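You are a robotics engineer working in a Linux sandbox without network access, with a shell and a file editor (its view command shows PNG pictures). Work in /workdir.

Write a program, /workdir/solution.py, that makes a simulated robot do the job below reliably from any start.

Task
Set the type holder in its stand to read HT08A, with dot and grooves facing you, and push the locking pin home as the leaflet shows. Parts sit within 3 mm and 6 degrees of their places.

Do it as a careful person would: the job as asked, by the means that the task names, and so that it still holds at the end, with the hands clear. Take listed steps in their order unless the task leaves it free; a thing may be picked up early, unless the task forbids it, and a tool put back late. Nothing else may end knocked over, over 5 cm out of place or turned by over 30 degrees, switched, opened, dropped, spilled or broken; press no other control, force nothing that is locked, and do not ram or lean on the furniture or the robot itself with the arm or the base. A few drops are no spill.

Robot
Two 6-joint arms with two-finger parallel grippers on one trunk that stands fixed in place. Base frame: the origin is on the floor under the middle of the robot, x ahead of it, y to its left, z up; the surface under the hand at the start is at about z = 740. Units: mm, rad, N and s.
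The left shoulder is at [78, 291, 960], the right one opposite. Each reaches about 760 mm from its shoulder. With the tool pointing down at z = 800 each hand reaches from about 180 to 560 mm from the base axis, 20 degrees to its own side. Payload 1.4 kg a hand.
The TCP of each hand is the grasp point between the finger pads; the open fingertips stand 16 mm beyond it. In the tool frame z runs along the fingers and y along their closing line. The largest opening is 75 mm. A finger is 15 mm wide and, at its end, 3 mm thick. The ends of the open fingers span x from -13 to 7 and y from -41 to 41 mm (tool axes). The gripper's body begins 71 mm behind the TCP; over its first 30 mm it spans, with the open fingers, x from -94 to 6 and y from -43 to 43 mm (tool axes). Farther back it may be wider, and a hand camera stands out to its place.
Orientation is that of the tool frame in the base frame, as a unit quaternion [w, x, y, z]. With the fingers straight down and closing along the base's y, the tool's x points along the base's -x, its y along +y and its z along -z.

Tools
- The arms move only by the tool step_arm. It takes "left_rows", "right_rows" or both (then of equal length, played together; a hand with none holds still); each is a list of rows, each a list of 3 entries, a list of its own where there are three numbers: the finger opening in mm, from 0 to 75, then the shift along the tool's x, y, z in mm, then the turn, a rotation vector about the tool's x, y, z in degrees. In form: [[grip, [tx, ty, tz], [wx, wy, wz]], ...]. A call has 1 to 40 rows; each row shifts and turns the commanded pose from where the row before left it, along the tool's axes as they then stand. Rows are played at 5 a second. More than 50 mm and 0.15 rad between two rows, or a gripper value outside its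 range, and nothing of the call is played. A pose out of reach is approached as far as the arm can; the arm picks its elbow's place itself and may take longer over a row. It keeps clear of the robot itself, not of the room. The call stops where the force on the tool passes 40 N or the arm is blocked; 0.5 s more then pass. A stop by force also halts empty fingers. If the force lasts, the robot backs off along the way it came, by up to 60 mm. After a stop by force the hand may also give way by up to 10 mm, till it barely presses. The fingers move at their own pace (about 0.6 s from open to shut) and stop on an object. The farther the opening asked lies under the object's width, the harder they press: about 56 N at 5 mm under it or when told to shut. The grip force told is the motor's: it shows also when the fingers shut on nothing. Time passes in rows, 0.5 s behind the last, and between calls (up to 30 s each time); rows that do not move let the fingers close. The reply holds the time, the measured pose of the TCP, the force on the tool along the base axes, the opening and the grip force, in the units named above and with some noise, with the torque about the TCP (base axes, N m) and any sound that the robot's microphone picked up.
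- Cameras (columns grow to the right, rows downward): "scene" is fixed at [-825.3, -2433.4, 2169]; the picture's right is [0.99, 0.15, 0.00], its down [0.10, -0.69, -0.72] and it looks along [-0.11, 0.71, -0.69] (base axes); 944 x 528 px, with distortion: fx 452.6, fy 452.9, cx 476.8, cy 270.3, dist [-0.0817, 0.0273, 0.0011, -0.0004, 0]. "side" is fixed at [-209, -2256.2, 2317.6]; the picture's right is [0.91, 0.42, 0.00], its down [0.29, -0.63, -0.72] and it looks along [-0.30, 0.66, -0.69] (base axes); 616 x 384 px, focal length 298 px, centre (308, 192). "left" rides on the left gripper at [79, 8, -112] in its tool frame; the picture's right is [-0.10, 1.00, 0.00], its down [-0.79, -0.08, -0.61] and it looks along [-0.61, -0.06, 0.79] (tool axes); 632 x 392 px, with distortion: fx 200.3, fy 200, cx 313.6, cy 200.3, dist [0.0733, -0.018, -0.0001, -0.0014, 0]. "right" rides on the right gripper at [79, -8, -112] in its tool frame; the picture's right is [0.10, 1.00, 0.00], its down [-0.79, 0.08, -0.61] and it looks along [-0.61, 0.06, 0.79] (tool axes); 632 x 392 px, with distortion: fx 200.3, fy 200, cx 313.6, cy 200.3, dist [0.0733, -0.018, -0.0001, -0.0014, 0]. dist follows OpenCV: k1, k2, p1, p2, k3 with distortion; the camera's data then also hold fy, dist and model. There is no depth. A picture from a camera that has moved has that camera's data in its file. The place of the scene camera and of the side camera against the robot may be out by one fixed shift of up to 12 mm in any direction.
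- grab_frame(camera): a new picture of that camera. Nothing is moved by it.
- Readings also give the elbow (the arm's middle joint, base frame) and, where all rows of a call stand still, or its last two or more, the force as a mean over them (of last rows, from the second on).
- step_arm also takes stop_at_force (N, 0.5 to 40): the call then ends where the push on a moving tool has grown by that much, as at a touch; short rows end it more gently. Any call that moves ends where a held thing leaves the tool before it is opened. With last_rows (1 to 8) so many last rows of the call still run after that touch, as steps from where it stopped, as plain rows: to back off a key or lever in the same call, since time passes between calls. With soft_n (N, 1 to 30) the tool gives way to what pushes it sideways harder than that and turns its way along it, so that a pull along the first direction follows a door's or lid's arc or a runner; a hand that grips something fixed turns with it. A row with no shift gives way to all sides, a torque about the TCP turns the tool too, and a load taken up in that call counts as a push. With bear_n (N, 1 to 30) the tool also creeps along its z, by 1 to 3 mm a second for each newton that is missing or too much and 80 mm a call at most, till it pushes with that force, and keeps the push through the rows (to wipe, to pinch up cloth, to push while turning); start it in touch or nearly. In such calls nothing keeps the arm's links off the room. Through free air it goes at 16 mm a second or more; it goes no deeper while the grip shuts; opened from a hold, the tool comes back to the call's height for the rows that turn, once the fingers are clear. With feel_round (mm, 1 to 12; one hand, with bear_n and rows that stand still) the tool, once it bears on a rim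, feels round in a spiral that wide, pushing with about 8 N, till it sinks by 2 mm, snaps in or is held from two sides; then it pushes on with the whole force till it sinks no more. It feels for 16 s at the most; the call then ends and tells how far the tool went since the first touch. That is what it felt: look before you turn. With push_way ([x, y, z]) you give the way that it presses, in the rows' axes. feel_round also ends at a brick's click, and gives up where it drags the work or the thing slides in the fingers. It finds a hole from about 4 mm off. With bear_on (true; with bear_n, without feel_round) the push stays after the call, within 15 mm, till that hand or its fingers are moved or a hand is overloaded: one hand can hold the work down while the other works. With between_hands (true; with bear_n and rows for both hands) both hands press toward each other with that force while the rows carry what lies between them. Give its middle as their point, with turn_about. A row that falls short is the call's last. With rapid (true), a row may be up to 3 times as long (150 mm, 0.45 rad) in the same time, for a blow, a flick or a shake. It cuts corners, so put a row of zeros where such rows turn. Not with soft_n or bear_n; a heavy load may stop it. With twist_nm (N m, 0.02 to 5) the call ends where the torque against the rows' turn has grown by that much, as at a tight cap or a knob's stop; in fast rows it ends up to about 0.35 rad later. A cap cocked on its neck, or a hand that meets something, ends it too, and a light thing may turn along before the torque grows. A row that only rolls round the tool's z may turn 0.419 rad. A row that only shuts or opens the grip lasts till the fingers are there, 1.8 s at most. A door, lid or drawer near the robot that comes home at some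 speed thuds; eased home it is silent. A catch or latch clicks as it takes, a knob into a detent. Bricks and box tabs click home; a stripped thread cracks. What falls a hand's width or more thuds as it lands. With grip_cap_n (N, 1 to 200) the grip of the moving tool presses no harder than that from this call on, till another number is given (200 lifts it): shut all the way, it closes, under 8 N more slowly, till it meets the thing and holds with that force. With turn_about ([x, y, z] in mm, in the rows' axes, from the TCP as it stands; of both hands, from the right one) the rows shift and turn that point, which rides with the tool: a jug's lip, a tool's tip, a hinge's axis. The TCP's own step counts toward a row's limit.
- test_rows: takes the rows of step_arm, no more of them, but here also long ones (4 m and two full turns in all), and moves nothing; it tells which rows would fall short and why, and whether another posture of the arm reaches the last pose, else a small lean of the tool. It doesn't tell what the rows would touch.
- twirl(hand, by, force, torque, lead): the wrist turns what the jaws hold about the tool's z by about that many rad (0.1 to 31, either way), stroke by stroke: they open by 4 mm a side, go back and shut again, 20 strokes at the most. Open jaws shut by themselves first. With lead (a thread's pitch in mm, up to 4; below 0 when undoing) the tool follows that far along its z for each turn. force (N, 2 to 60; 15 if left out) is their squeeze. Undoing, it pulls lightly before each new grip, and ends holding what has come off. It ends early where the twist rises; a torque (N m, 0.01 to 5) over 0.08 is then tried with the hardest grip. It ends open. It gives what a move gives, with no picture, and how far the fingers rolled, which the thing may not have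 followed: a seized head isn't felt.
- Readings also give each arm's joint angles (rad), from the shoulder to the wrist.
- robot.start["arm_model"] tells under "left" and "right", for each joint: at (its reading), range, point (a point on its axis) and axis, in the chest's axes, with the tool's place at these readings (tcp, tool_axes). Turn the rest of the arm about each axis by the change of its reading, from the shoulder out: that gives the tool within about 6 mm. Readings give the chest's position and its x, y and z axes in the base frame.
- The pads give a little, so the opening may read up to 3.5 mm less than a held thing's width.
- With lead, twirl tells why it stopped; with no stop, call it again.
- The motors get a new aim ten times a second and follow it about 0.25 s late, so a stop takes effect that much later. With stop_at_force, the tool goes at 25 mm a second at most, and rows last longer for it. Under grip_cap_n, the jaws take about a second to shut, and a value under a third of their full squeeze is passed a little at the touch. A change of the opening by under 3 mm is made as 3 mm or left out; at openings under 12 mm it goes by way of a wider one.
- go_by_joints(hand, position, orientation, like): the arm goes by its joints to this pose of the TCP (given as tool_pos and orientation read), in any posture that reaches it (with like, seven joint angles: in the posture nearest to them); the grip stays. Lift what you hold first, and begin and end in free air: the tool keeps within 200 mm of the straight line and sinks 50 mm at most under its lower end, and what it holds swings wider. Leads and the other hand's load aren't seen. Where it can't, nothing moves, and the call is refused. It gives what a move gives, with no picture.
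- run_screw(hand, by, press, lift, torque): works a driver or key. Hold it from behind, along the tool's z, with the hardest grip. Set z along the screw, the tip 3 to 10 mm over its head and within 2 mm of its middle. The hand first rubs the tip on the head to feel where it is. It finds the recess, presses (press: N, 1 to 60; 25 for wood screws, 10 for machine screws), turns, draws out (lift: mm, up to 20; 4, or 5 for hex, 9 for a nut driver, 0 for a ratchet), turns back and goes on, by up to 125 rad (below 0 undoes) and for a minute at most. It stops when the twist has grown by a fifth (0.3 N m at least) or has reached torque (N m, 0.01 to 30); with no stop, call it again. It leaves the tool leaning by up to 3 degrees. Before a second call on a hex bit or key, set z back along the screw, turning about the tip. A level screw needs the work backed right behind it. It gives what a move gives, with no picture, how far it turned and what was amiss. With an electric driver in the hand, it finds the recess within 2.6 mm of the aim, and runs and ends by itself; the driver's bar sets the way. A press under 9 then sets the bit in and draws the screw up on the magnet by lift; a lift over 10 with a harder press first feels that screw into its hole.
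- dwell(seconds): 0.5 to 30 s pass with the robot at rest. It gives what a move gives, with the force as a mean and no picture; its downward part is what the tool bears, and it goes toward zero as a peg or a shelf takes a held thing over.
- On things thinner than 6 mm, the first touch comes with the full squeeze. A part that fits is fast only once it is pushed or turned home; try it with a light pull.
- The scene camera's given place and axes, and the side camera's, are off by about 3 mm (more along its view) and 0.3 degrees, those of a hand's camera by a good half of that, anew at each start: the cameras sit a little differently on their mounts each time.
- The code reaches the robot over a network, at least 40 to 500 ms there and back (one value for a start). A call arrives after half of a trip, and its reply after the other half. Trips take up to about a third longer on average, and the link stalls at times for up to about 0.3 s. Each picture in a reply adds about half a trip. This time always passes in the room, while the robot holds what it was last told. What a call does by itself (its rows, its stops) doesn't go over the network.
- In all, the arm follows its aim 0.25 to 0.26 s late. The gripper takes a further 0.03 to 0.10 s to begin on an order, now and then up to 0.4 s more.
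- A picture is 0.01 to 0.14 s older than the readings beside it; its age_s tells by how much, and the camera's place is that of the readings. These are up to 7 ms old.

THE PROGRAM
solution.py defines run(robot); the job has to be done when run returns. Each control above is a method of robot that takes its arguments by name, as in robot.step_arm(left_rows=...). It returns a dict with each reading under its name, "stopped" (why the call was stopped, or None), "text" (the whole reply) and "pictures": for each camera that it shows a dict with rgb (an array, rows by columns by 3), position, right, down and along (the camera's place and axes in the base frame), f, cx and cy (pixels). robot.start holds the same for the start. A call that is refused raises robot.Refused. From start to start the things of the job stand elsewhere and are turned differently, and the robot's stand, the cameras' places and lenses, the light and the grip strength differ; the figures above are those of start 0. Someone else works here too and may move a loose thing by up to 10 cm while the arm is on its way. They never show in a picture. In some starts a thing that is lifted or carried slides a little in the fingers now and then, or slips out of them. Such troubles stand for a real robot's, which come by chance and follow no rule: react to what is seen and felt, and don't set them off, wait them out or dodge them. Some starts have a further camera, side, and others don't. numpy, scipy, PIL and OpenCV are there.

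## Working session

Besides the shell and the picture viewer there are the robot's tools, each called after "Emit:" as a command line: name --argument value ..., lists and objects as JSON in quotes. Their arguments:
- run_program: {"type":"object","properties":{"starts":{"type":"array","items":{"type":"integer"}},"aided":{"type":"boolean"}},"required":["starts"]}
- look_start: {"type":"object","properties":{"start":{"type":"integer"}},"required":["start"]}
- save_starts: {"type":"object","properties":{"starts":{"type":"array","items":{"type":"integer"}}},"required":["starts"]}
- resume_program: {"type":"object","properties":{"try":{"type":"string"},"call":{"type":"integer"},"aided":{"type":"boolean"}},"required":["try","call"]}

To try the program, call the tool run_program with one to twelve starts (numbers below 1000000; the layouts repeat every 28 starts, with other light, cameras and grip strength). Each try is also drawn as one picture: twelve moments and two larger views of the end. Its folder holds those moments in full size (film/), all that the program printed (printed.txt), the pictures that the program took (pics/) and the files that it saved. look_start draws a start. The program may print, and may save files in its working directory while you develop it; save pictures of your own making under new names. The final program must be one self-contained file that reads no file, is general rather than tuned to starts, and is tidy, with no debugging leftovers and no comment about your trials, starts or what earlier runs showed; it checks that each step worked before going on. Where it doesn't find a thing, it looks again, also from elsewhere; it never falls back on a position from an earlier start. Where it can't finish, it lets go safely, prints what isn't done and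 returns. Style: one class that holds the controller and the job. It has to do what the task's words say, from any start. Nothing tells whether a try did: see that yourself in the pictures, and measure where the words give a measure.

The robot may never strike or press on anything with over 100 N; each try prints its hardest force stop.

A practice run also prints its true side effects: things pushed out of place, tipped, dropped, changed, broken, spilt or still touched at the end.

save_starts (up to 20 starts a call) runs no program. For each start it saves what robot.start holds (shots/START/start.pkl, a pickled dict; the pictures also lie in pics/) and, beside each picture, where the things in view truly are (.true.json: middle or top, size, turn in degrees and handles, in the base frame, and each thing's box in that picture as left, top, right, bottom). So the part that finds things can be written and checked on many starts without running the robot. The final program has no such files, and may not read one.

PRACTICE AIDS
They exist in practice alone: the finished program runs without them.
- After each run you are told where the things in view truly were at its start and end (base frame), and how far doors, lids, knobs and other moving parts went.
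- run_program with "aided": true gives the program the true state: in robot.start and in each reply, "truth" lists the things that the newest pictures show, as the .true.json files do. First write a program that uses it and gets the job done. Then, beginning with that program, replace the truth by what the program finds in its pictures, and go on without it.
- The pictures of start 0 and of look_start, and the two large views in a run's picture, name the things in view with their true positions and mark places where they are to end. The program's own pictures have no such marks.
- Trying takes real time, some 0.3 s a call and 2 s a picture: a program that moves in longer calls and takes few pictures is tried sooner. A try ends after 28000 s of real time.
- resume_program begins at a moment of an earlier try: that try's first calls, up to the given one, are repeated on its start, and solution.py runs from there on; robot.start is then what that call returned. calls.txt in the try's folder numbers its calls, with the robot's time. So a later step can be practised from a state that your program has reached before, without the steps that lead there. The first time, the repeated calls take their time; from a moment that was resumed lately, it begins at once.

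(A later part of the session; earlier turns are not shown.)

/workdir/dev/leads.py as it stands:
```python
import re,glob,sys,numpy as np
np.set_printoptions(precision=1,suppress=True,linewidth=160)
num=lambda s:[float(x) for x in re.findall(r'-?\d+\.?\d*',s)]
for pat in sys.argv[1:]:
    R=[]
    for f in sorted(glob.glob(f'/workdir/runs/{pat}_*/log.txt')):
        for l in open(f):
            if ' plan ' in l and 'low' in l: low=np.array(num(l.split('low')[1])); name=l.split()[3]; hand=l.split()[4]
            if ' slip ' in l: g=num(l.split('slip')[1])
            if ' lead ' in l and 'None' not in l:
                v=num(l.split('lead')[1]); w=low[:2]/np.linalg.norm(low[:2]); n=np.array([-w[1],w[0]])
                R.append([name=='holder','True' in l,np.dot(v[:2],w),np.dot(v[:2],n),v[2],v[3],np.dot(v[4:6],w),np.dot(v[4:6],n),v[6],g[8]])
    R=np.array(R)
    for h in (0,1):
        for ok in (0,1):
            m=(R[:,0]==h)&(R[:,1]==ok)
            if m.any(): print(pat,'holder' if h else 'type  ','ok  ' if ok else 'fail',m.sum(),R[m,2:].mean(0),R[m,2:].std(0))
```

```bash
cd /workdir; python3 dev/leads.py 061 | tail -8; grep -n "!!\|NONE" runs/061_*/log.txt | cut -c1-200; ./L 7 | sed -n '/CK pin/,$p' | cut -c1-220 | head -120
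```

```text
061 type   fail 9 [-3.4 -2.8 -2.9  2.   8.1 -1.1 -2.5 -0.9] [0.8 1.7 0.9 2.2 2.9 1.6 2.4 0.8]
061 type   ok   20 [-3.9 -1.2 -2.   4.   1.8 -0.2 -2.5 -0.4] [1.5 1.2 1.1 2.6 0.7 0.9 1.3 1.1]
061 holder fail 1 [-2.1  0.9 -3.4 -3.   4.2  0.5 -0.6  1.1] [0. 0. 0. 0. 0. 0. 0. 0.]
061 holder ok   4 [-2.2 -0.5 -2.  -0.2  1.2  0.4 -2.9 -1.5] [1.8 1.7 1.9 2.5 0.7 1.8 2.  1.7]
runs/061_start14/log.txt:25:[170 t314] !! the type T didn't go in
runs/061_start14/log.txt:31:[188 t341] !! the type T didn't go in
runs/061_start14/log.txt:37:[206 t369] !! the type T didn't go in
runs/061_start14/log.txt:43:[221 t395] !! the type T didn't go in
runs/061_start14/log.txt:49:[235 t419] !! the type T didn't go in
runs/061_start14/log.txt:114:[514 t943] !! the left arm stopped short: stopped in row 4 (left hand): the held thing left the tool; the commanded pose is now the measured one
runs/061_start6/log.txt:41:[231 t529] !! the type 0 is not where it was
runs/061_start6/log.txt:100:[476 t1102] !! no free way for the right arm
runs/061_start6/log.txt:103:[476 t1102] !! no free way for the right arm
runs/061_start6/log.txt:106:[476 t1102] !! no free way for the right arm
runs/061_start6/log.txt:109:[476 t1102] !! no free way for the right arm
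runs/061_start6/log.txt:112:[476 t1102] !! no free way for the right arm
runs/061_start6/log.txt:115:[476 t1102] !! no free way for the right arm
runs/061_start6/log.txt:118:[476 t1102] !! no free way for the right arm
runs/061_start6/log.txt:121:[476 t1102] !! no free way for the right arm
runs/061_start7/log.txt:19:[155 t326] !! the holder didn't go in
runs/061_start7/log.txt:85:[449 t884] !! the type A didn't go in
runs/061_start7/log.txt:93:[476 t932] plan NONE pin [382.46 -24.25 746.44] [ -0.88  -2.29 -72.19]
runs/061_start7/log.txt:99:[503 t985] plan NONE pin [388.47 -71.53 747.66] [ 0.  -2.9 45. ]
runs/061_start7/log.txt:105:[531 t1035] plan NONE pin [388.47 -71.53 747.66] [ 0.  -2.9 45. ]
runs/061_start7/log.txt:111:[558 t1076] plan NONE pin [388.47 -71.53 747.66] [ 0.  -2.9 45. ]
runs/061_start7/log.txt:117:[576 t1106] plan NONE pin [388.47 -71.53 747.66] [ 0.  -2.9 45. ]
runs/061_start7/log.txt:123:[598 t1141] plan NONE pin [388.47 -71.53 747.66] [ 0.  -2.9 45. ]
runs/061_start7/log.txt:129:[621 t1177] plan NONE pin [388.47 -71.53 747.66] [ 0.  -2.9 45. ]
runs/061_start7/log.txt:135:[644 t1214] plan NONE pin [388.47 -71.53 747.66] [ 0.  -2.9 45. ]
runs/061_start7/log.txt:141:[662 t1242] plan NONE pin [386.01 -72.52 831.64] [ 0.26 -3.36 45.03]
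runs/061_start7/log.txt:142:[662 t1242] !! lay_down
runs/061_start7/log.txt:146:[678 t1279] plan NONE pin [477.75 389.13 745.56] [ -0.58  -2.21 -79.63]
runs/061_start7/log.txt:153:[697 t1318] plan NONE pin [480.   368.02 747.66] [  0.   -2.9 -90. ]
runs/061_start7/log.txt:160:[717 t1351] plan NONE pin [480.   368.02 747.66] [  0.   -2.9 -90. ]
runs/061_start7/log.txt:167:[738 t1385] plan NONE pin [480.   368.02 747.66] [  0.   -2.9 -90. ]
runs/061_start7/log.txt:174:[764 t1425] plan NONE pin [480.   368.02 747.66] [  0.   -2.9 -90. ]
runs/061_start7/log.txt:181:[790 t1465] plan NONE pin [480.   368.02 747.66] [  0.   -2.9 -90. ]
runs/061_start7/log.txt:186:[805 t1489] !! the left arm stopped short: stopped in row 7 (left hand): the held thing left the tool; the commanded pose is now the measured one
runs/061_start7/log.txt:190:[819 t1512] plan NONE pin [472.78 370.32 745.96] [  1.56  -2.89 -88.66]
runs/061_start7/log.txt:195:[833 t1541] !! the left arm stopped short: stopped in row 11 (left hand): the held thing left the tool; the commanded pose is now the measured one
runs/061_start7/log.txt:199:[847 t1574] plan NONE pin [481.57 383.77 745.53] [ -0.94  -2.11 -89.76]
runs/061_start7/log.txt:205:[875 t1630] plan NONE pin [488.47 371.53 747.66] [  0.   -2.9 -45. ]
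runs/061_start7/log.txt:211:[896 t1665] plan NONE pin [488.47 371.53 747.66] [  0.   -2.9 -45. ]
runs/061_start7/log.txt:217:[918 t1700] plan NONE pin [488.47 371.53 747.66] [  0.   -2.9 -45. ]
runs/061_start7/log.txt:223:[941 t1736] plan NONE pin [488.47 371.53 747.66] [  0.   -2.9 -45. ]
runs/061_start7/log.txt:229:[963 t1772] plan NONE pin [488.47 371.53 747.66] [  0.   -2.9 -45. ]
runs/061_start7/log.txt:235:[985 t1807] plan NONE pin [488.47 371.53 747.66] [  0.   -2.9 -45. ]
runs/061_start7/log.txt:241:[1008 t1843] plan NONE pin [488.47 371.53 747.66] [  0.   -2.9 -45. ]
runs/061_start7/log.txt:247:[1031 t1879] plan NONE pin [488.47 371.53 747.66] [  0.   -2.9 -45. ]
runs/061_start7/log.txt:253:[1058 t1920] plan NONE pin [488.47 371.53 747.66] [  0.   -2.9 -45. ]
runs/061_start7/log.txt:259:[1077 t1952] plan NONE pin [488.47 371.53 747.66] [  0.   -2.9 -45. ]
runs/061_start8/log.txt:61:[279 t524] !! the type 8 is not where it was
runs/061_start8/log.txt:81:[350 t671] !! the type 8 didn't go in
runs/061_start8/log.txt:95:[406 t766] !! the type A didn't go in
runs/061_start8/log.txt:101:[424 t794] !! the type A didn't go in
[476 t932] == CK pin
[476 t932] plan NONE pin [382.46 -24.25 746.44] [ -0.88  -2.29 -72.19]
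[476 t932] plan pin right c7.4 o30 [6. 0. 4.] x[-1.   0.   0.2] z[-0.2  0.  -1. ] rest [388.47 -71.53 747.66] [ 0.  -2.9 45. ]
[479 t943]   place m124 [-0.9 0.4 -0.2 -0.3 0.1 0.1] a0.74 n130 [0.2 -1.0 -0.2 -0.1 -0.0 -0.1]
[481 t946]   place m90 [-0.2 -0.3 -0.0 -0.1 0.1 0.0] a0.65 n130 [0.3 -0.6 -0.2 -0.1 -0.0 -0.2]
[494 t970]   grip w12.5 a0.36 anch 0.00/73 0.00/4 slip [0.2 -0.1 -0.1 -0.0 1.9 0.2] corr [-0.6 -0.7 -0.8 -0.1 -0.3 0.0]
[503 t985] == CK pin
[503 t985] plan NONE pin [388.47 -71.53 747.66] [ 0.  -2.9 45. ]
[503 t985] plan pin left c7.0 o30 [6. 0. 4.] x[-1.   0.   0.2] z[-0.2  0.  -1. ] rest [388.47 -71.53 747.66] [ 0.  -2.9 45. ]
[506 t995]   place m86 [-1.4 -0.5 -0.1 0.1 0.1 -0.2] a0.72 n130 [-1.1 0.1 -0.2 0.1 -0.1 0.4]
[508 t998]   place m66 [-2.2 -0.6 -0.1 0.0 0.0 -0.3] a0.66 n130 [-0.2 0.2 -0.4 0.1 -0.1 0.1]
[521 t1020]   grip w12.5 a0.43 anch 0.00/66 0.00/23 slip [0.8 0.3 -1.7 -0.1 0.1 0.3] corr [-0.6 -0.4 -1.4 0.0 -0.0 -0.0]
[531 t1035] == CK pin
[531 t1035] plan NONE pin [388.47 -71.53 747.66] [ 0.  -2.9 45. ]
[531 t1035] plan pin left c7.0 o30 [6. 0. 4.] x[-1.   0.   0.2] z[-0.2  0.  -1. ] rest [388.47 -71.53 747.66] [ 0.  -2.9 45. ]
[533 t1039]   place m55 [-0.4 0.8 -0.2 0.1 0.0 0.1] a0.73 n130 [-3.3 -2.8 -0.2 0.0 -0.0 0.4]
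[535 t1042]   place m35 [-0.8 0.7 -0.2 0.1 -0.1 -0.0] a0.66 n130 [-0.4 0.1 -0.4 0.1 -0.1 -0.0]
[548 t1060]   grip w12.3 a0.37 anch 0.00/45 0.00/24 slip [0.2 0.3 0.2 -0.0 1.3 0.3] corr [-0.9 0.4 0.2 -0.0 -0.3 -0.0]
[558 t1076] == CK pin
[558 t1076] plan NONE pin [388.47 -71.53 747.66] [ 0.  -2.9 45. ]
[558 t1076] plan pin left c7.0 o30 [6. 0. 4.] x[-1.   0.   0.2] z[-0.2  0.  -1. ] rest [388.47 -71.53 747.66] [ 0.  -2.9 45. ]
[560 t1080]   place m45 [-0.7 0.9 -0.1 0.1 -0.0 -0.1] a0.73 n130 [-1.9 -0.1 -0.2 0.1 -0.1 0.0]
[562 t1082]   place m38 [-1.1 1.1 -0.2 0.1 -0.1 -0.0] a0.71 n130 [-0.5 0.1 -0.3 0.1 -0.1 0.2]
[571 t1096]   grip w12.5 a0.35 anch 0.00/42 0.00/22 slip [-4.1 0.1 3.2 0.0 -1.9 -0.3] corr [-1.6 0.5 0.3 -0.1 -0.3 0.0]
[576 t1106] == CK pin
[576 t1106] plan NONE pin [388.47 -71.53 747.66] [ 0.  -2.9 45. ]
[576 t1106] plan pin left c7.0 o30 [6. 0. 4.] x[-1.   0.   0.2] z[-0.2  0.  -1. ] rest [388.47 -71.53 747.66] [ 0.  -2.9 45. ]
[578 t1110]   place m48 [-0.7 0.8 -0.2 0.0 -0.0 -0.1] a0.75 n130 [-4.1 -2.7 -0.2 0.1 -0.1 0.2]
[580 t1113]   place m36 [-0.6 0.8 -0.3 0.1 0.0 -0.0] a0.71 n130 [-0.1 -0.2 -0.3 0.1 -0.1 0.0]
[593 t1131]   grip w12.3 a0.56 anch 0.00/44 0.00/23 slip [2.1 0.3 -2.2 -0.1 0.1 0.4] corr [-1.1 0.3 0.3 -0.1 -0.2 0.1]
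[598 t1141] == CK pin
[598 t1141] plan NONE pin [388.47 -71.53 747.66] [ 0.  -2.9 45. ]
[598 t1141] plan pin left c7.0 o30 [6. 0. 4.] x[-1.   0.   0.2] z[-0.2  0.  -1. ] rest [388.47 -71.53 747.66] [ 0.  -2.9 45. ]
[600 t1145]   place m53 [-1.3 0.3 -0.1 0.1 0.0 -0.1] a0.74 n130 [0.1 0.6 -0.2 0.1 -0.1 0.0]
[602 t1148]   place m39 [-0.8 0.5 -0.7 0.2 -0.0 -0.1] a0.71 n130 [-0.0 0.1 -0.3 0.1 -0.1 0.1]
[615 t1166]   grip w12.5 a0.43 anch 0.00/46 0.00/24 slip [-0.1 0.3 -2.0 0.0 -0.1 -0.1] corr [0.3 0.2 0.3 -0.1 -0.2 0.1]
[621 t1177] == CK pin
[621 t1177] plan NONE pin [388.47 -71.53 747.66] [ 0.  -2.9 45. ]
[621 t1177] plan pin left c7.0 o30 [6. 0. 4.] x[-1.   0.   0.2] z[-0.2  0.  -1. ] rest [388.47 -71.53 747.66] [ 0.  -2.9 45. ]
[623 t1181]   place m44 [-0.5 1.2 -0.4 0.1 0.1 -0.1] a0.74 n130 [-2.3 -1.3 -0.2 0.1 -0.1 0.3]
[625 t1184]   place m36 [-0.7 0.8 -0.6 0.1 -0.0 -0.0] a0.66 n130 [-0.1 0.1 -0.4 0.1 -0.1 0.1]
[634 t1197]   grip w12.5 a0.45 anch 0.00/40 0.00/23 slip [1.8 0.4 -4.3 -0.1 -0.3 0.4] corr [-0.3 0.1 0.2 -0.1 -0.1 0.1]
[644 t1214] == CK pin
[644 t1214] plan NONE pin [388.47 -71.53 747.66] [ 0.  -2.9 45. ]
[644 t1214] plan pin left c7.0 o30 [6. 0. 4.] x[-1.   0.   0.2] z[-0.2  0.  -1. ] rest [388.47 -71.53 747.66] [ 0.  -2.9 45. ]
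[646 t1218]   place m50 [-0.6 1.3 -0.1 0.1 0.1 -0.0] a0.72 n130 [-0.6 1.1 -0.2 0.1 -0.1 0.1]
[648 t1220]   place m39 [-0.6 1.0 -0.6 0.2 -0.1 -0.0] a0.67 n130 [-0.2 -0.1 -0.3 0.1 -0.1 0.3]
[661 t1238]   grip w12.5 a0.58 anch 0.00/37 0.00/23 slip [2.7 0.4 -5.5 -0.1 -0.5 0.3] corr [-1.1 0.4 0.9 -0.1 -0.2 -0.0]
[662 t1242] == CK pin
[662 t1242] plan NONE pin [386.01 -72.52 831.64] [ 0.26 -3.36 45.03]
[662 t1242] !! lay_down
[667 t1258] == CK pin
[678 t1279]   find pin [477.75 389.13 745.56] [ -0.58  -2.21 -79.63] unread 0
[678 t1279] == CK pin
[678 t1279] plan NONE pin [477.75 389.13 745.56] [ -0.58  -2.21 -79.63]
[678 t1279] plan pin left c6.3 o30 [6. 0. 4.] x[-1.   0.   0.2] z[-0.2  0.  -1. ] rest [480.   368.02 747.66] [  0.   -2.9 -90. ]
[680 t1290]   place m57 [-0.1 -2.0 0.6 -0.1 0.2 -0.3] a0.78 n130 [-0.2 -1.1 -0.0 -0.1 -0.0 -0.1]
[682 t1292]   place m55 [0.4 -0.5 0.4 0.2 0.1 -0.1] a0.64 n130 [-0.0 -0.0 -0.1 -0.1 -0.0 -0.1]
[689 t1305]   ONE VIEW
[689 t1305]   grip w12.5 a0.70 anch 0.00/56 slip [-3.4 -0.2 4.0 0.1 -6.5 -0.5] corr [0.8 -0.6 0.2 0.1 -0.1 -0.0]
[697 t1318] == CK pin
[697 t1318] plan NONE pin [480.   368.02 747.66] [  0.   -2.9 -90. ]
[697 t1318] plan pin left c6.1 o30 [6. 0. 4.] x[-1.   0.   0.2] z[-0.2  0.  -1. ] rest [480.   368.02 747.66] [  0.   -2.9 -90. ]
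[699 t1322]   place m47 [-0.8 0.3 -0.4 0.4 -0.0 0.1] a0.78 n130 [-0.2 6.6 -0.2 -0.1 0.0 -0.4]
[701 t1324]   place m52 [-0.6 -0.1 -0.0 -0.1 -0.0 0.0] a0.67 n130 [-0.1 0.0 -0.2 -0.0 0.0 0.0]
[710 t1339]   ONE VIEW
[710 t1339]   grip w12.3 a0.69 anch 0.00/62 slip [-2.1 -0.0 3.6 0.1 -5.0 -0.4] corr [1.0 -0.5 -0.0 0.0 -0.1 -0.1]
[717 t1351] == CK pin
[717 t1351] plan NONE pin [480.   368.02 747.66] [  0.   -2.9 -90. ]
[717 t1351] plan pin left c6.1 o30 [6. 0. 4.] x[-1.   0.   0.2] z[-0.2  0.  -1. ] rest [480.   368.02 747.66] [  0.   -2.9 -90. ]
[719 t1355]   place m47 [-0.7 -0.0 -0.4 0.4 -0.1 0.1] a0.77 n130 [-1.1 3.2 -0.1 -0.1 0.0 -0.1]
[721 t1357]   place m48 [-0.7 0.2 -0.2 -0.0 -0.1 0.0] a0.69 n130 [-0.4 0.5 -0.1 -0.0 0.0 0.0]
[733 t1375]   ONE VIEW
[733 t1375]   grip w12.3 a0.69 anch 0.00/55 slip [-4.3 0.0 2.8 -0.0 -5.7 0.0] corr [0.8 -0.9 0.1 0.1 -0.2 -0.0]
[738 t1385] == CK pin
[738 t1385] plan NONE pin [480.   368.02 747.66] [  0.   -2.9 -90. ]
[738 t1385] plan pin left c6.1 o30 [6. 0. 4.] x[-1.   0.   0.2] z[-0.2  0.  -1. ] rest [480.   368.02 747.66] [  0.   -2.9 -90. ]
[740 t1389]   place m46 [-0.8 -0.6 -0.5 0.4 -0.2 -0.0] a0.81 n130 [1.1 1.7 -0.1 -0.1 0.0 -0.4]
[742 t1391]   place m51 [-0.5 0.4 0.4 -0.1 -0.1 0.0] a0.65 n130 [0.0 0.0 -0.2 -0.1 0.0 0.2]
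[754 t1409]   ONE VIEW
[754 t1409]   grip w12.5 a0.72 anch 0.00/57 slip [-3.1 -0.1 4.6 0.1 -6.3 -0.3] corr [0.7 -0.7 0.1 -0.0 -0.1 0.1]
[764 t1425] == CK pin
[764 t1425] plan NONE pin [480.   368.02 747.66] [  0.   -2.9 -90. ]
[764 t1425] plan pin left c6.1 o30 [6. 0. 4.] x[-1.   0.   0.2] z[-0.2  0.  -1. ] rest [480.   368.02 747.66] [  0.   -2.9 -90. ]
[766 t1429]   place m48 [-1.5 -0.2 -0.5 0.2 -0.2 -0.0] a0.78 n130 [-0.9 2.6 -0.2 -0.1 0.0 -0.5]
[768 t1431]   place m50 [-0.6 0.1 0.2 -0.1 -0.1 0.0] a0.68 n130 [0.1 0.5 -0.1 -0.1 0.0 0.1]
[780 t1449]   ONE VIEW
[780 t1449]   grip w12.3 a0.71 anch 0.00/55 slip [-3.2 -0.1 5.0 0.1 -7.6 -0.5] corr [0.7 -0.7 0.2 0.1 -0.1 0.0]
[790 t1465] == CK pin
[790 t1465] plan NONE pin [480.   368.02 747.66] [  0.   -2.9 -90. ]
[790 t1465] plan pin left c6.1 o30 [6. 0. 4.] x[-1.   0.   0.2] z[-0.2  0.  -1. ] rest [480.   368.02 747.66] [  0.   -2.9 -90. ]
[792 t1469]   place m47 [-0.9 -0.1 -0.4 0.4 -0.1 0.0] a0.79 n130 [-0.6 2.9 -0.1 -0.1 0.0 -0.2]
[794 t1471]   place m50 [-0.8 0.3 0.2 -0.1 -0.1 0.0] a0.67 n130 [-0.2 0.1 -0.2 -0.1 0.0 0.0]
[805 t1489] PLAY [477.91 364.   783.33] [-178.65   -5.45   88.81] stopped in row 7 (left hand): the held thing left the tool; the commanded pose is now the measured one [] [41
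[805 t1489] !! the left arm stopped short: stopped in row 7 (left hand): the held thing left the tool; the commanded pose is now the measured one
[808 t1494] == CK pin
[819 t1512]   find pin [472.78 370.32 745.96] [  1.56  -2.89 -88.66] unread 0
[819 t1512] == CK pin
[819 t1512] plan NONE pin [472.78 370.32 745.96] [  1.56  -2.89 -88.66]
[819 t1512] plan pin left c7.9 o30 [12. -0.  4.] x[ 1. -0.  0.] z[ 0. -0. -1.] rest [468.02 380.   747.66] [  0.   -2.9 180. ]
[822 t1525]   place m55 [-0.2 0.6 -0.1 -0.0 0.2 0.0] a0.76 n130 [0.2 1.4 -0.2 0.1 0.0 0.1]
[824 t1527]   place m64 [-0.2 0.5 0.2 -0.1 0.1 0.0] a0.71 n130 [-0.2 0.2 -0.4 0.0 0.0 -0.1]
[833 t1541] PLAY [470.08 363.16 851.2 ] [-178.41   -4.81  -89.53] stopped in row 11 (left hand): the held thing left the tool; the commanded pose is now the measured one [] [4
[833 t1541] !! the left arm stopped short: stopped in row 11 (left hand): the held thing left the tool; the commanded pose is now the measured one
[836 t1547] == CK pin
[847 t1574]   find pin [481.57 383.77 745.53] [ -0.94  -2.11 -89.76] unread 0
[847 t1574] == CK pin
[847 t1574] plan NONE pin [481.57 383.77 745.53] [ -0.94  -2.11 -89.76]
[847 t1574] plan pin left c6.4 o30 [6. 0. 4.] x[-1.   0.   0.2] z[-0.2  0.  -1. ] rest [488.47 371.53 747.66] [  0.   -2.9 -45. ]
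[849 t1586]   place m42 [-0.2 -0.4 0.1 0.3 -0.0 -0.0] a0.79 n130 [-0.5 -0.9 -0.0 -0.1 -0.0 -0.2]
[851 t1588]   place m49 [-0.1 -1.6 0.2 -0.1 -0.0 -0.2] a0.67 n130 [-0.1 -0.3 -0.1 -0.1 -0.0 0.1]
[865 t1615]   grip w12.5 a0.47 anch 0.00/50 0.00/9 slip [0.9 0.1 -2.1 0.0 -1.7 -0.0] corr [0.0 0.4 -0.6 -0.0 0.1 -0.1]
[875 t1630] == CK pin
[875 t1630] plan NONE pin [488.47 371.53 747.66] [  0.   -2.9 -45. ]
[875 t1630] plan pin left c6.2 o30 [6. 0. 4.] x[-1.   0.   0.2] z[-0.2  0.  -1. ] rest [488.47 371.53 747.66] [  0.   -2.9 -45. ]
[877 t1635]   place m27 [-0.2 -0.2 0.4 0.2 -0.1 -0.0] a0.75 n130 [2.9 1.7 -0.1 -0.1 -0.1 1.1]
[879 t1638]   place m18 [0.2 0.1 0.2 0.1 -0.1 0.2] a0.64 n130 [0.2 0.5 -0.2 -0.1 -0.1 0.3]
[889 t1652]   grip w12.5 a0.50 anch 0.00/24 0.00/9 slip [0.9 0.2 -2.0 0.0 -0.3 -0.2] corr [0.3 1.0 0.1 0.0 0.2 -0.2]
[896 t1665] == CK pin
[896 t1665] plan NONE pin [488.47 371.53 747.66] [  0.   -2.9 -45. ]
```

View /workdir/runs/061_start7/film.png

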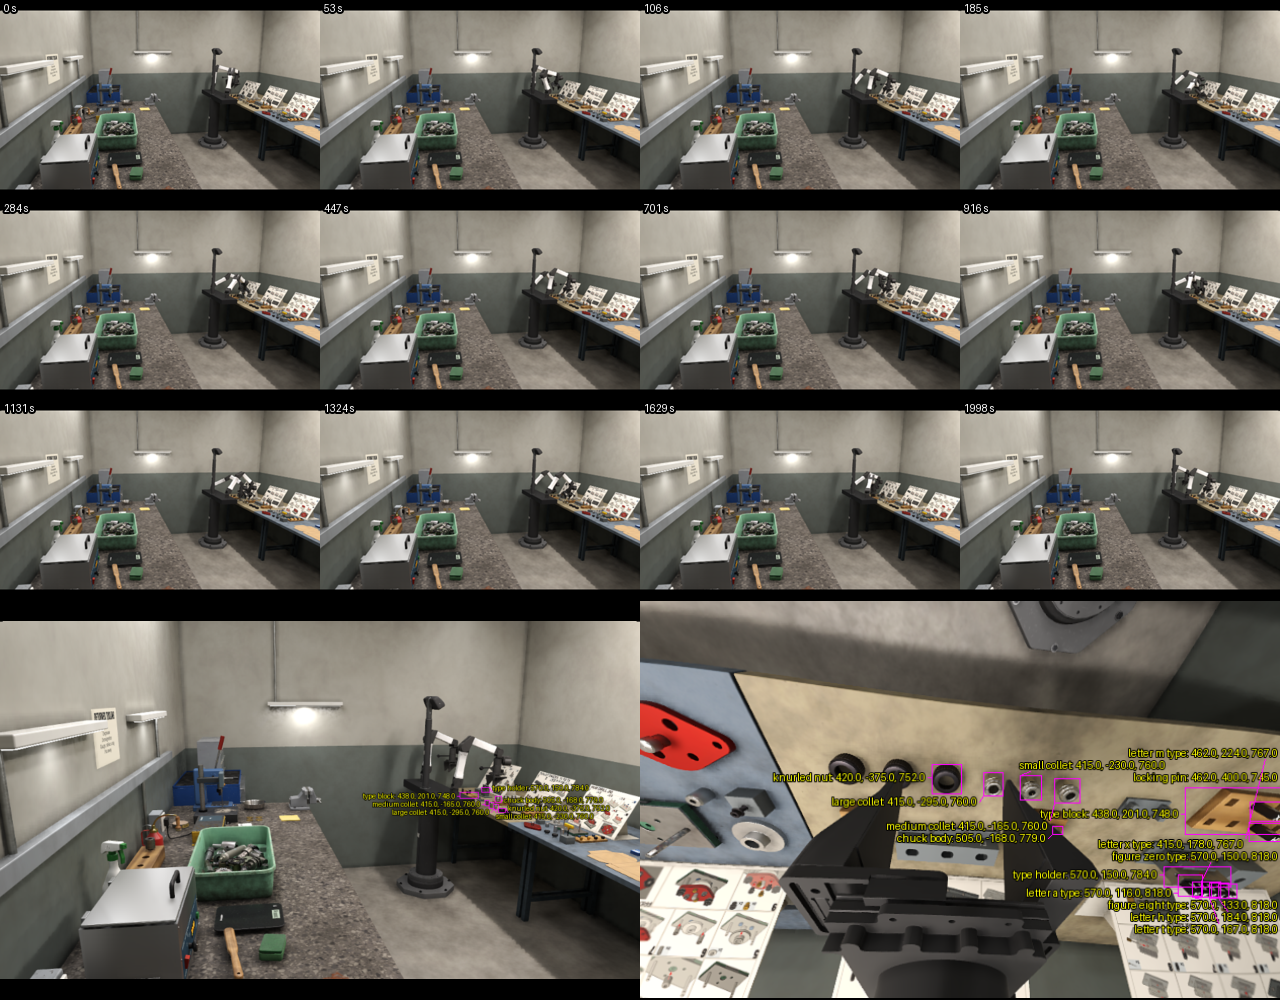

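```bash
cd /workdir; cat dev/dbg.py | cut -c1-260; ./L 14 | sed -n 14,58p | cut -c1-230; ./L 6 | sed -n 96,135p | cut -c1-200
```

```text
import sys,pickle,time,os
sys.path.insert(0,'/workdir/dev')
from sol import *
np.set_printoptions(precision=2,suppress=True,linewidth=190)
DOWN=ry(180)
class Logged:
    def __init__(s,r): s.r=r; s.start=r.start; s.log=[('start',{},r.start)]; s.Refused=r.Refused
    def __getattr__(s,n):
        def f(**kw):
            o=getattr(s.r,n)(**kw); s.log.append((n,kw,o)); return o
        return f
    def save(s): pickle.dump(s.log,open('log.pkl','wb'))
class Fake:
    class Refused(Exception): pass
    def __init__(s,L): s.start=L[0][2]
    def grab_frame(s,camera): return s.next
def load(run):
    import glob
    d=glob.glob(f'/workdir/runs/{int(run):03d}_*')[0] if str(run).isdigit() else run
    L=pickle.load(open(d+'/log.pkl','rb'))
    if L[0][2].get('clock',0)>0: L[0]=('start',{},pickle.load(open('/workdir/shots/%d/start.pkl'%int(d.split('start')[-1]),'rb')))
    r=Fake(L); j=TypeSetter(r); j.dir=d; j.L=L
    return j
def views(j,upto=None):
    j.views=[]
    for i,(n,kw,o) in enumerate(j.L[1:],1):
        if 'clock' in o: j.note(o)
        if n=='grab_frame':
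            j.robot.next=o; v=TypeSetter.look(j,kw['camera']); v.call=i; v.truth=o.get('truth'); j.views.append(v)
            if upto and len(j.views)>=upto: break
    return j.views
def showcal(j):
    for h,a in j.arms.items():
        p=a.errors; print(h,'off',np.degrees(p[:6]),'mount',p[6:9],np.degrees(p[9:12]),'sag',np.degrees(p[12:18]),'back',np.degrees(p[18:24]),'base',p[24:27],np.degrees(p[27:29]))
def grid(ims,cols=3,out='/workdir/pics/m.png'):
    ims=[np.dstack([i]*3) if i.ndim==2 else i for i in ims]
    rows=[ims[i:i+cols] for i in range(0,len(ims),cols)]
    rows=[np.hstack([np.pad(i,((0,max(j.shape[0] for j in r)-i.shape[0]),(0,3),(0,0))) for i in r]) for r in rows if r]
    W=max(r.shape[1] for r in rows); cv2.imwrite(out,np.vstack([np.pad(r,((0,3),(0,W-r.shape[1]),(0,0))) for r in rows])[...,::-1].astype(np.uint8))
def euler(M): return Rotation.from_matrix(M[:3,:3]).as_euler('xyz',True)
def draw(v,things,size=460,pad=14,gain=1.,dots=True,centre=None,others=()):
    U=[project(v,outline(detailed(t),t.pose,v,[o for o in [*things,*others] if o is not t])[0]) for t in things]
    A=project(v,np.vstack([apply(t.pose,t.shape.skin) for t in (things if centre is None else [centre])])); A=A[A[:,0]>-900]
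    if not len(A): return np.zeros((size,size,3),np.uint8)
    c=(A.min(0)+A.max(0))/2;h=(A.max(0)-A.min(0)).max()/2+pad; s=size/2/h
    W=np.array([[s,0,s*(h-c[0])],[0,s,s*(h-c[1])]]);im=cv2.warpAffine(v.rgb,W,(size,size),flags=cv2.INTER_CUBIC)
    im=np.clip(255*(im/255.*gain)**(0.8 if gain>1 else 1),0,255).astype(np.uint8)
    if dots:
      for u,col in zip(U,[(0,255,0),(255,255,0),(255,0,255),(0,255,255)]*9):
        for p in u@W[:,:2].T+W[:,2]: cv2.circle(im,tuple(int(x) for x in p*16),12,col,-1,cv2.LINE_AA,4)
    return im
thing=sighting
def seterr(j,f='/workdir/dev/err11.pkl'):
    for h,(e,hue) in pickle.load(open(f,'rb')).items(): j.arms[h].errors=e; j.arms[h].hue=hue
    return j
def ps(M): return f'{M[:3,3]} {euler(M)}'
import glob
SETS={int(d.split('start')[-1]):d for d in sorted(glob.glob('/workdir/runs/01[789]_*')) if os.path.exists(d+'/log.pkl') and os.path.getsize(d+'/log.pkl')>1e7}
NAMES={'figure eight type':'8','figure zero type':'0','type holder':'holder','locking pin':'pin',**{f'letter {c} type':c.upper() for c in 'ahtvmx'}}
def dataset(s,fresh=False):
    j=load(SETS[s]); V=views(j); f=f'/workdir/dev/ck/cal{s}.pkl'
    if fresh or not os.path.exists(f):
        t=time.time(); j.calibrate(V)
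        pickle.dump(({h:(a.errors,a.hue) for h,a in j.arms.items()},[v.scatter for v in V]),open(f,'wb'))
    E,S=pickle.load(open(f,'rb'))
    for h,(e,hue) in E.items(): j.arms[h].errors=e; j.arms[h].hue=hue
    for v,sc in zip(V,S): v.scatter=sc; place_view(j.arms[v.hand],v); mark_table(v,j.arms[v.hand].hue)
    j.T={NAMES.get(t['name'],t['name']):t for v in V for t in v.truth}
    return j,V
PAL=np.array([(0,0,60),(200,200,200),(200,120,40),(0,0,0),(255,255,0),(255,0,0),(0,140,255),(0,200,0)],np.uint8)
def topimg(a,lo,hi,k=2.2):
    im=cv2.applyColorMap(np.clip((a[::-1,::-1]-lo)/(hi-lo)*255,0,255).astype(np.uint8),cv2.COLORMAP_TURBO)[...,::-1]
    return cv2.resize(im,None,fx=k,fy=k,interpolation=cv2.INTER_NEAREST)
def tilt(M): return np.degrees(np.arccos(np.clip(M[2,2],-1,1)))
def nearest(j,p):
    n=min(j.T,key=lambda n:norm(np.array(j.T[n]['centre'])-p)); return n,np.round(p-j.T[n]['centre'],1)
def basics(s,fresh=False):
    j,V=dataset(s); f=f'/workdir/dev/ck/bas{s}.pkl'; W=vote(V); solid,ext=hull(W)
    if fresh or not os.path.exists(f):
        st=find_fixture(STAND,V,solid,ext,25); H=find_holder(V,solid,ext,[st]); P=find_pin(V,W,ext,[st,H]); pickle.dump([t.pose for t in (st,H,P)],open(f,'wb'))
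    B=[thing(sh,p) for sh,p in zip((STAND,HOLDER,PIN),pickle.load(open(f,'rb')))]
    return j,V,W,solid,ext,B

def stocked(s,fresh=False):
    f=f'/workdir/dev/ck/stock{s}.pkl'
    if fresh or not os.path.exists(f):
        j,V=dataset(s); j.survey=lambda: V; j.calibrate=lambda v: None; t=time.time(); j.take_stock(); print('stock',round(time.time()-t,1))
        del j.survey,j.calibrate,j.views,j.L; j.robot=None; j.reply={k:v for k,v in j.reply.items() if k!='pictures'}; dump(j,f)
    return undump(f)
SHAPES=dict(TYPE=TYPE,HOLDER=HOLDER,STAND=STAND,PIN=PIN,TYPE_BLOCK=TYPE_BLOCK,HOLDER_BLOCK=HOLDER_BLOCK)
def dump(o,f):
    class P(pickle.Pickler):
        def persistent_id(s,x): return next((k for k,v in SHAPES.items() if v is x),None)
    with open(f,'wb') as h: P(h).dump(o)
def undump(f):
    class U(pickle.Unpickler):
        def persistent_load(s,k): return SHAPES[k]
    return U(open(f,'rb')).load()
def gdesc(G): return f"{G[:3,3]+PAD*G[:3,2]} x{G[:3,0].round(1)} z{G[:3,2].round(1)}"
def ckpt(s,t=None):
    F=glob.glob(f'/workdir/dev/ck/run/{s}_*.pkl'); f=max(F,key=os.path.getmtime) if t is None else max([f for f in F if abs(float(f.split('_')[-1][:-4])-t)<1],key=os.path.getmtime)
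    import exp; j=undump(f); j.__class__=TypeSetter
    for a in j.arms.values(): a.errors=np.r_[a.errors,np.zeros(30-len(a.errors))]
    return j
def why(j,T):
    for h in HANDS:
        G=T.shape.grasps; e=j.effort(h,T.pose@G); k=np.isfinite(e); out=[h,'effort',k.sum()]
        if k.any():
            t=T.pose@G[k]; P,r=j.body(h,t,round(T.shape.width+8),None); d=j.distance(P,[T])-r; b=d.min(1).argmax()
            out+=['best room',d[b].min().round(1),'at',P[b,d[b].argmin()],'room only',(room_distance(j.room,P)-r).min(1).max().round(1),'access',np.isfinite(j.access(h,T,T.pose,G)[0]).sum()]
        print(*out)
[106 t206]   place m156 [-0.7 -0.0 0.0 0.1 0.1 0.1] a0.78 n90 [0.1 0.2 -0.0 0.1 -0.2 0.2]
[121 t231]   grip w13.2 a0.70 anch 0.70/108 0.56/86 slip [-1.0 0.2 -0.3 0.5 -0.4 -0.1] corr [1.0 -0.4 -0.5 0.4 -0.2 -0.3]
[124 t233]   grip w13.2 a0.64 anch 0.74/91 0.55/87 slip [0.4 0.0 -0.6 0.3 0.3 -0.1] corr [0.8 -0.8 -0.4 0.3 -0.3 -0.3]
[135 t253]   lead True [-4.3 0.6 -1.4]7 [0.2 -1.7 -3.0]-0 [2.5 -3.6 -6.9]-2 [0.4 -2.3 -11.1]8 [-0.7 -1.6 -19.7]8
[143 t266]   seat a0.71 [0.68, 0.66] [0.1 0.4 0.5 -0.1 1.6 0.3] 
[143 t266] == CK T
[143 t266] plan T left c5.9 o30 [ 3.  0. 15.] x[-0.9  0.  -0.3] z[ 0.3  0.  -0.9] low [7.0 -7.0 0.0]
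[145 t272]   place m44 [-1.1 0.7 -0.2 0.1 0.2 0.1] a0.71 n84 [0.2 0.2 -0.2 0.1 -0.3 1.3]
[147 t274]   place m33 [-0.5 -0.0 -0.1 -0.1 0.4 0.0] a0.72 n84 [0.6 0.4 -0.2 0.2 -0.1 -0.2]
[158 t294]   grip w13.0 a0.49 anch 0.64/133 0.61/112 slip [-0.4 -0.2 2.9 0.3 4.1 -0.3] corr [2.1 0.7 -1.7 0.8 -0.6 -0.4]
[161 t296]   grip w13.0 a0.53 anch 0.58/108 0.62/114 slip [0.2 0.0 -0.3 0.2 0.2 -0.1] corr [1.4 -0.0 -0.8 0.6 -0.6 -0.3]
[169 t311]   lead False [-4.7 -1.6 -4.3]-0 [5.0 -9.8 -5.6]2 [8.2 -8.8 -4.9]6
[170 t314] !! the type T didn't go in
[171 t316] == CK T
[171 t316] plan T left c4.6 oinf [ 0.58 -0.05 17.46] x[-0.9  0.  -0.4] z[ 0.4  0.  -0.9] low [7.0 -7.0 0.0]
[175 t320]   grip w13.0 a0.48 anch 0.64/134 0.63/114 slip [0.2 0.0 -0.8 -0.0 -1.2 -0.1] corr [1.4 1.0 -1.3 0.5 -0.6 -0.3]
[178 t322]   grip w13.0 a0.54 anch 0.58/108 0.61/115 slip [-0.0 -0.0 0.4 -0.0 0.9 -0.1] corr [1.2 0.5 -1.3 0.5 -0.8 -0.2]
[187 t338]   lead False [-5.2 -1.6 -3.4]1 [6.6 -5.7 -4.3]-2 [8.7 -8.0 -3.9]6
[188 t341] !! the type T didn't go in
[189 t344] == CK T
[189 t344] plan T left c7.6 oinf [ 1.   -0.12 17.11] x[-0.9  0.  -0.4] z[ 0.4  0.  -0.9] low [7.0 -7.0 0.0]
[193 t348]   grip w13.0 a0.49 anch 0.64/138 0.61/109 slip [0.1 -0.0 0.3 -0.1 1.1 -0.0] corr [1.2 1.1 -1.5 0.6 -0.5 -0.3]
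[196 t351]   grip w13.0 a0.56 anch 0.59/106 0.60/112 slip [0.0 -0.0 0.3 -0.0 0.7 -0.1] corr [1.4 0.8 -1.6 0.6 -0.7 -0.0]
[205 t367]   lead False [-5.4 0.1 -2.6]1 [2.7 -8.6 -3.3]-1 [5.3 -7.9 -4.2]4
[206 t369] !! the type T didn't go in
[207 t372] == CK T
[207 t372] plan T left c10.7 oinf [ 0.34 -0.07 17.75] x[-0.9  0.  -0.4] z[ 0.4  0.  -0.9] low [7.0 -7.0 0.0]
[211 t376]   grip w13.0 a0.50 anch 0.64/132 0.61/110 slip [0.1 0.1 -0.6 -0.1 -1.2 0.0] corr [1.6 1.1 -1.1 0.7 -0.5 -0.1]
[214 t379]   grip w13.0 a0.53 anch 0.59/106 0.60/113 slip [-0.0 -0.1 0.3 -0.1 0.6 -0.2] corr [1.3 0.6 -1.2 0.5 -0.8 -0.4]
[220 t392]   lead False [-5.1 0.7 -3.4]0 [7.3 -9.9 -4.3]-1 [7.1 -6.9 -4.3]3
[221 t395] !! the type T didn't go in
[222 t398] == CK T
[222 t398] plan T left c13.6 oinf [ 0.72 -0.06 17.47] x[-0.9  0.  -0.4] z[ 0.4  0.  -0.9] low [7.0 -7.0 0.0]
[226 t402]   grip w13.0 a0.49 anch 0.63/136 0.62/111 slip [0.2 0.1 -0.2 -0.1 0.0 0.2] corr [1.5 1.0 -0.6 0.5 -0.5 -0.1]
[229 t404]   grip w13.0 a0.55 anch 0.60/109 0.61/114 slip [-0.1 -0.1 0.3 0.0 0.3 -0.1] corr [1.0 0.7 -1.4 0.5 -0.8 -0.1]
[234 t417]   lead False [-4.7 2.1 -4.1]-0 [1.3 -1.0 -5.5]-0 [7.0 -3.8 -4.5]5
[235 t419] !! the type T didn't go in
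[236 t422] == CK T
[236 t422] plan T left c14.6 oinf [ 0.62 -0.07 17.58] x[-0.9  0.  -0.4] z[ 0.4  0.  -0.9] rest [380.  300.  761.5] [ 0.  0. 90.]
[241 t436]   grip w13.0 a0.74 anch 0.00/87 0.00/95 slip [-1.2 0.1 -5.3 0.3 -7.9 0.1] corr [1.0 0.0 -0.1 -0.2 0.1 0.0]
[248 t447] == CK T
[248 t447] plan T left c6.5 o30 [ 3. -0. 18.] x[ 0.9 -0.   0.3] z[ 0.3 -0.  -0.9] low [7.0 7.0 0.0]
[251 t461]   place m108 [0.3 0.1 -0.2 0.1 -0.0 -0.0] a0.81 n84 [-0.8 -1.8 -0.0 -0.0 -0.1 -1.2]
[253 t463]   place m98 [-0.1 0.6 -0.1 0.1 0.0 0.0] a0.75 n84 [0.0 0.1 -0.0 -0.1 -0.2 1.1]
[264 t485]   grip w13.0 a0.65 anch 0.70/127 0.54/57 slip [-0.5 -0.4 0.8 -0.3 0.7 -0.3] corr [1.4 -0.5 -0.8 -0.5 -0.0 -0.3]
[455 t1053]   place m87 [-0.6 0.6 -0.1 0.2 0.2 0.1] a0.41 n130 [0.4 -1.0 -0.4 0.0 -0.0 -0.0]
[467 t1081]   ONE VIEW
[467 t1081]   grip w12.5 a0.55 anch 0.00/37 slip [-0.6 -0.3 0.7 0.0 -0.5 -0.6] corr [-2.3 -1.0 1.7 -0.2 0.2 0.3]
[475 t1097] == CK pin
[475 t1097] plan pin right c10.6 o30 [12. -0.  2.] x[ 0.9 -0.  -0.5] z[-0.5  0.  -0.9] low [0.0 0.0 0.0]
[476 t1102] !! no free way for the right arm
[476 t1102] == CK pin
[476 t1102] plan pin right c12.6 o30 [12. -0.  2.] x[ 0.9 -0.  -0.5] z[-0.5  0.  -0.9] low [0.0 0.0 0.0]
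[476 t1102] !! no free way for the right arm
[476 t1102] == CK pin
[476 t1102] plan pin right c14.6 o30 [12. -0.  2.] x[ 0.9 -0.  -0.5] z[-0.5  0.  -0.9] low [0.0 0.0 0.0]
[476 t1102] !! no free way for the right arm
[476 t1102] == CK pin
[476 t1102] plan pin right c16.6 o30 [12. -0.  2.] x[ 0.9 -0.  -0.5] z[-0.5  0.  -0.9] low [0.0 0.0 0.0]
[476 t1102] !! no free way for the right arm
[476 t1102] == CK pin
[476 t1102] plan pin right c18.6 o30 [12. -0.  2.] x[ 0.9 -0.  -0.5] z[-0.5  0.  -0.9] low [0.0 0.0 0.0]
[476 t1102] !! no free way for the right arm
[476 t1102] == CK pin
[476 t1102] plan pin right c20.6 o30 [12. -0.  2.] x[ 0.9 -0.  -0.5] z[-0.5  0.  -0.9] low [0.0 0.0 0.0]
[476 t1102] !! no free way for the right arm
[476 t1102] == CK pin
[476 t1102] plan pin right c22.6 o30 [12. -0.  2.] x[ 0.9 -0.  -0.5] z[-0.5  0.  -0.9] low [0.0 0.0 0.0]
[476 t1102] !! no free way for the right arm
[476 t1102] == CK pin
[476 t1102] plan pin right c24.6 o30 [12. -0.  2.] x[ 0.9 -0.  -0.5] z[-0.5  0.  -0.9] low [0.0 0.0 0.0]
[476 t1102] !! no free way for the right arm
[476 t1102] == CK pin
[476 t1102] plan pin left c25.8 o30 [9. 0. 4.] x[ 0.9 -0.  -0.3] z[-0.3  0.  -0.9] rest [ 431.53 -111.53  747.66] [  0.   -2.9 135. ]
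[478 t1137]   place m79 [-0.3 -0.4 0.8 -0.1 0.2 0.2] a0.48 n130 [-1.6 3.1 -0.1 -0.0 0.0 0.6]
[480 t1140]   place m36 [-1.2 -0.4 0.4 -0.1 0.1 0.1] a0.64 n128 [-0.6 -0.2 -0.2 -0.0 -0.0 -0.6]
[490 t1167]   grip w12.3 a0.54 anch 0.00/91 0.00/32 slip [-1.2 -0.2 -1.1 0.0 0.8 0.1] corr [-1.3 0.5 -1.5 0.0 -0.0 0.0]
[497 t1183] == CK pin
[497 t1183] plan pin right c10.5 o30 [12. -0.  2.] x[ 0.9 -0.  -0.5] z[-0.5  0.  -0.9] low [0.0 0.0 0.0]
[501 t1198]   place m109 [-1.6 1.8 0.3 -0.2 0.2 0.3] a0.64 n128 [-4.1 3.1 -0.3 0.0 0.0 -0.1]
[503 t1200]   place m44 [-0.4 -0.9 0.6 -0.0 0.1 0.1] a0.69 n126 [-0.0 -0.2 -0.3 0.1 0.1 -0.1]
[515 t1232]   grip w12.3 a0.32 anch 0.59/70 0.46/51 0.56/34 slip [-2.8 0.3 2.8 -0.1 0.4 -0.3] corr [2.1 -0.1 -2.0 0.1 -0.2 0.2]
[523 t1248]   grip w12.3 a0.34 anch 0.54/60 0.45/59 0.59/81 slip [-0.0 0.2 0.5 0.2 -0.6 0.3] corr [1.4 -0.3 -0.1 0.1 -0.4 0.1]
[528 t1260]   bore True calls 3 [-1.3 0.0 -16.6]
[536 t1276]   drive calls 8 [-2.8 -1.0 -96.3]
```

```bash
cd /workdir; cat dev/show.py | cut -c1-200; python3 dev/show.py 14 158 161 241; ls runs/061_start14 | head -80 | tr '\n' ' '
```

```text
import sys,glob,os
from dbg import *
d=sorted(glob.glob('/workdir/runs/*_start'+sys.argv[1]))[-1]
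F=sorted(glob.glob(d+'/[0-9]*.png'))
if len(sys.argv)>2: F=[f for f in F if any(os.path.basename(f).startswith(f'{int(k):03d}') for k in sys.argv[2:])]
print(d,[os.path.basename(f) for f in F])
grid([cv2.imread(f)[...,::-1] for f in F],2)
/workdir/runs/061_start14 ['158_grip.png', '161_grip.png', '241_grip.png']
064_place.png 066_place.png 080_grip.png 083_grip.png 102_seat.png 104_place.png 106_place.png 121_grip.png 124_grip.png 143_seat.png 145_place.png 147_place.png 158_grip.png 161_grip.png 175_grip.png 178_grip.png 193_grip.png 196_grip.png 211_grip.png 214_grip.png 226_grip.png 229_grip.png 241_grip.png 251_place.png 253_place.png 264_grip.png 267_grip.png 287_seat.png 295_insp.pkl 295_insp.png 298_place.png 300_place.png 314_grip.png 325_place.png 327_place.png 342_grip.png 345_grip.png 359_seat.png 361_place.png 363_place.png 378_grip.png 381_grip.png 400_seat.png 403_place.png 405_place.png 417_grip.png 417_oneview.pkl 423_grip.png 435_place.png 437_place.png 447_grip.png 447_oneview.pkl 458_place.png 460_place.png 474_grip.png 479_grip.png 498_seat.png 501_place.png 503_place.png 534_place.png 536_place.png 548_grip.png 551_grip.png 574_seat.png calls.txt film film.png log.txt pics printed.txt prints.txt solution.py 
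```

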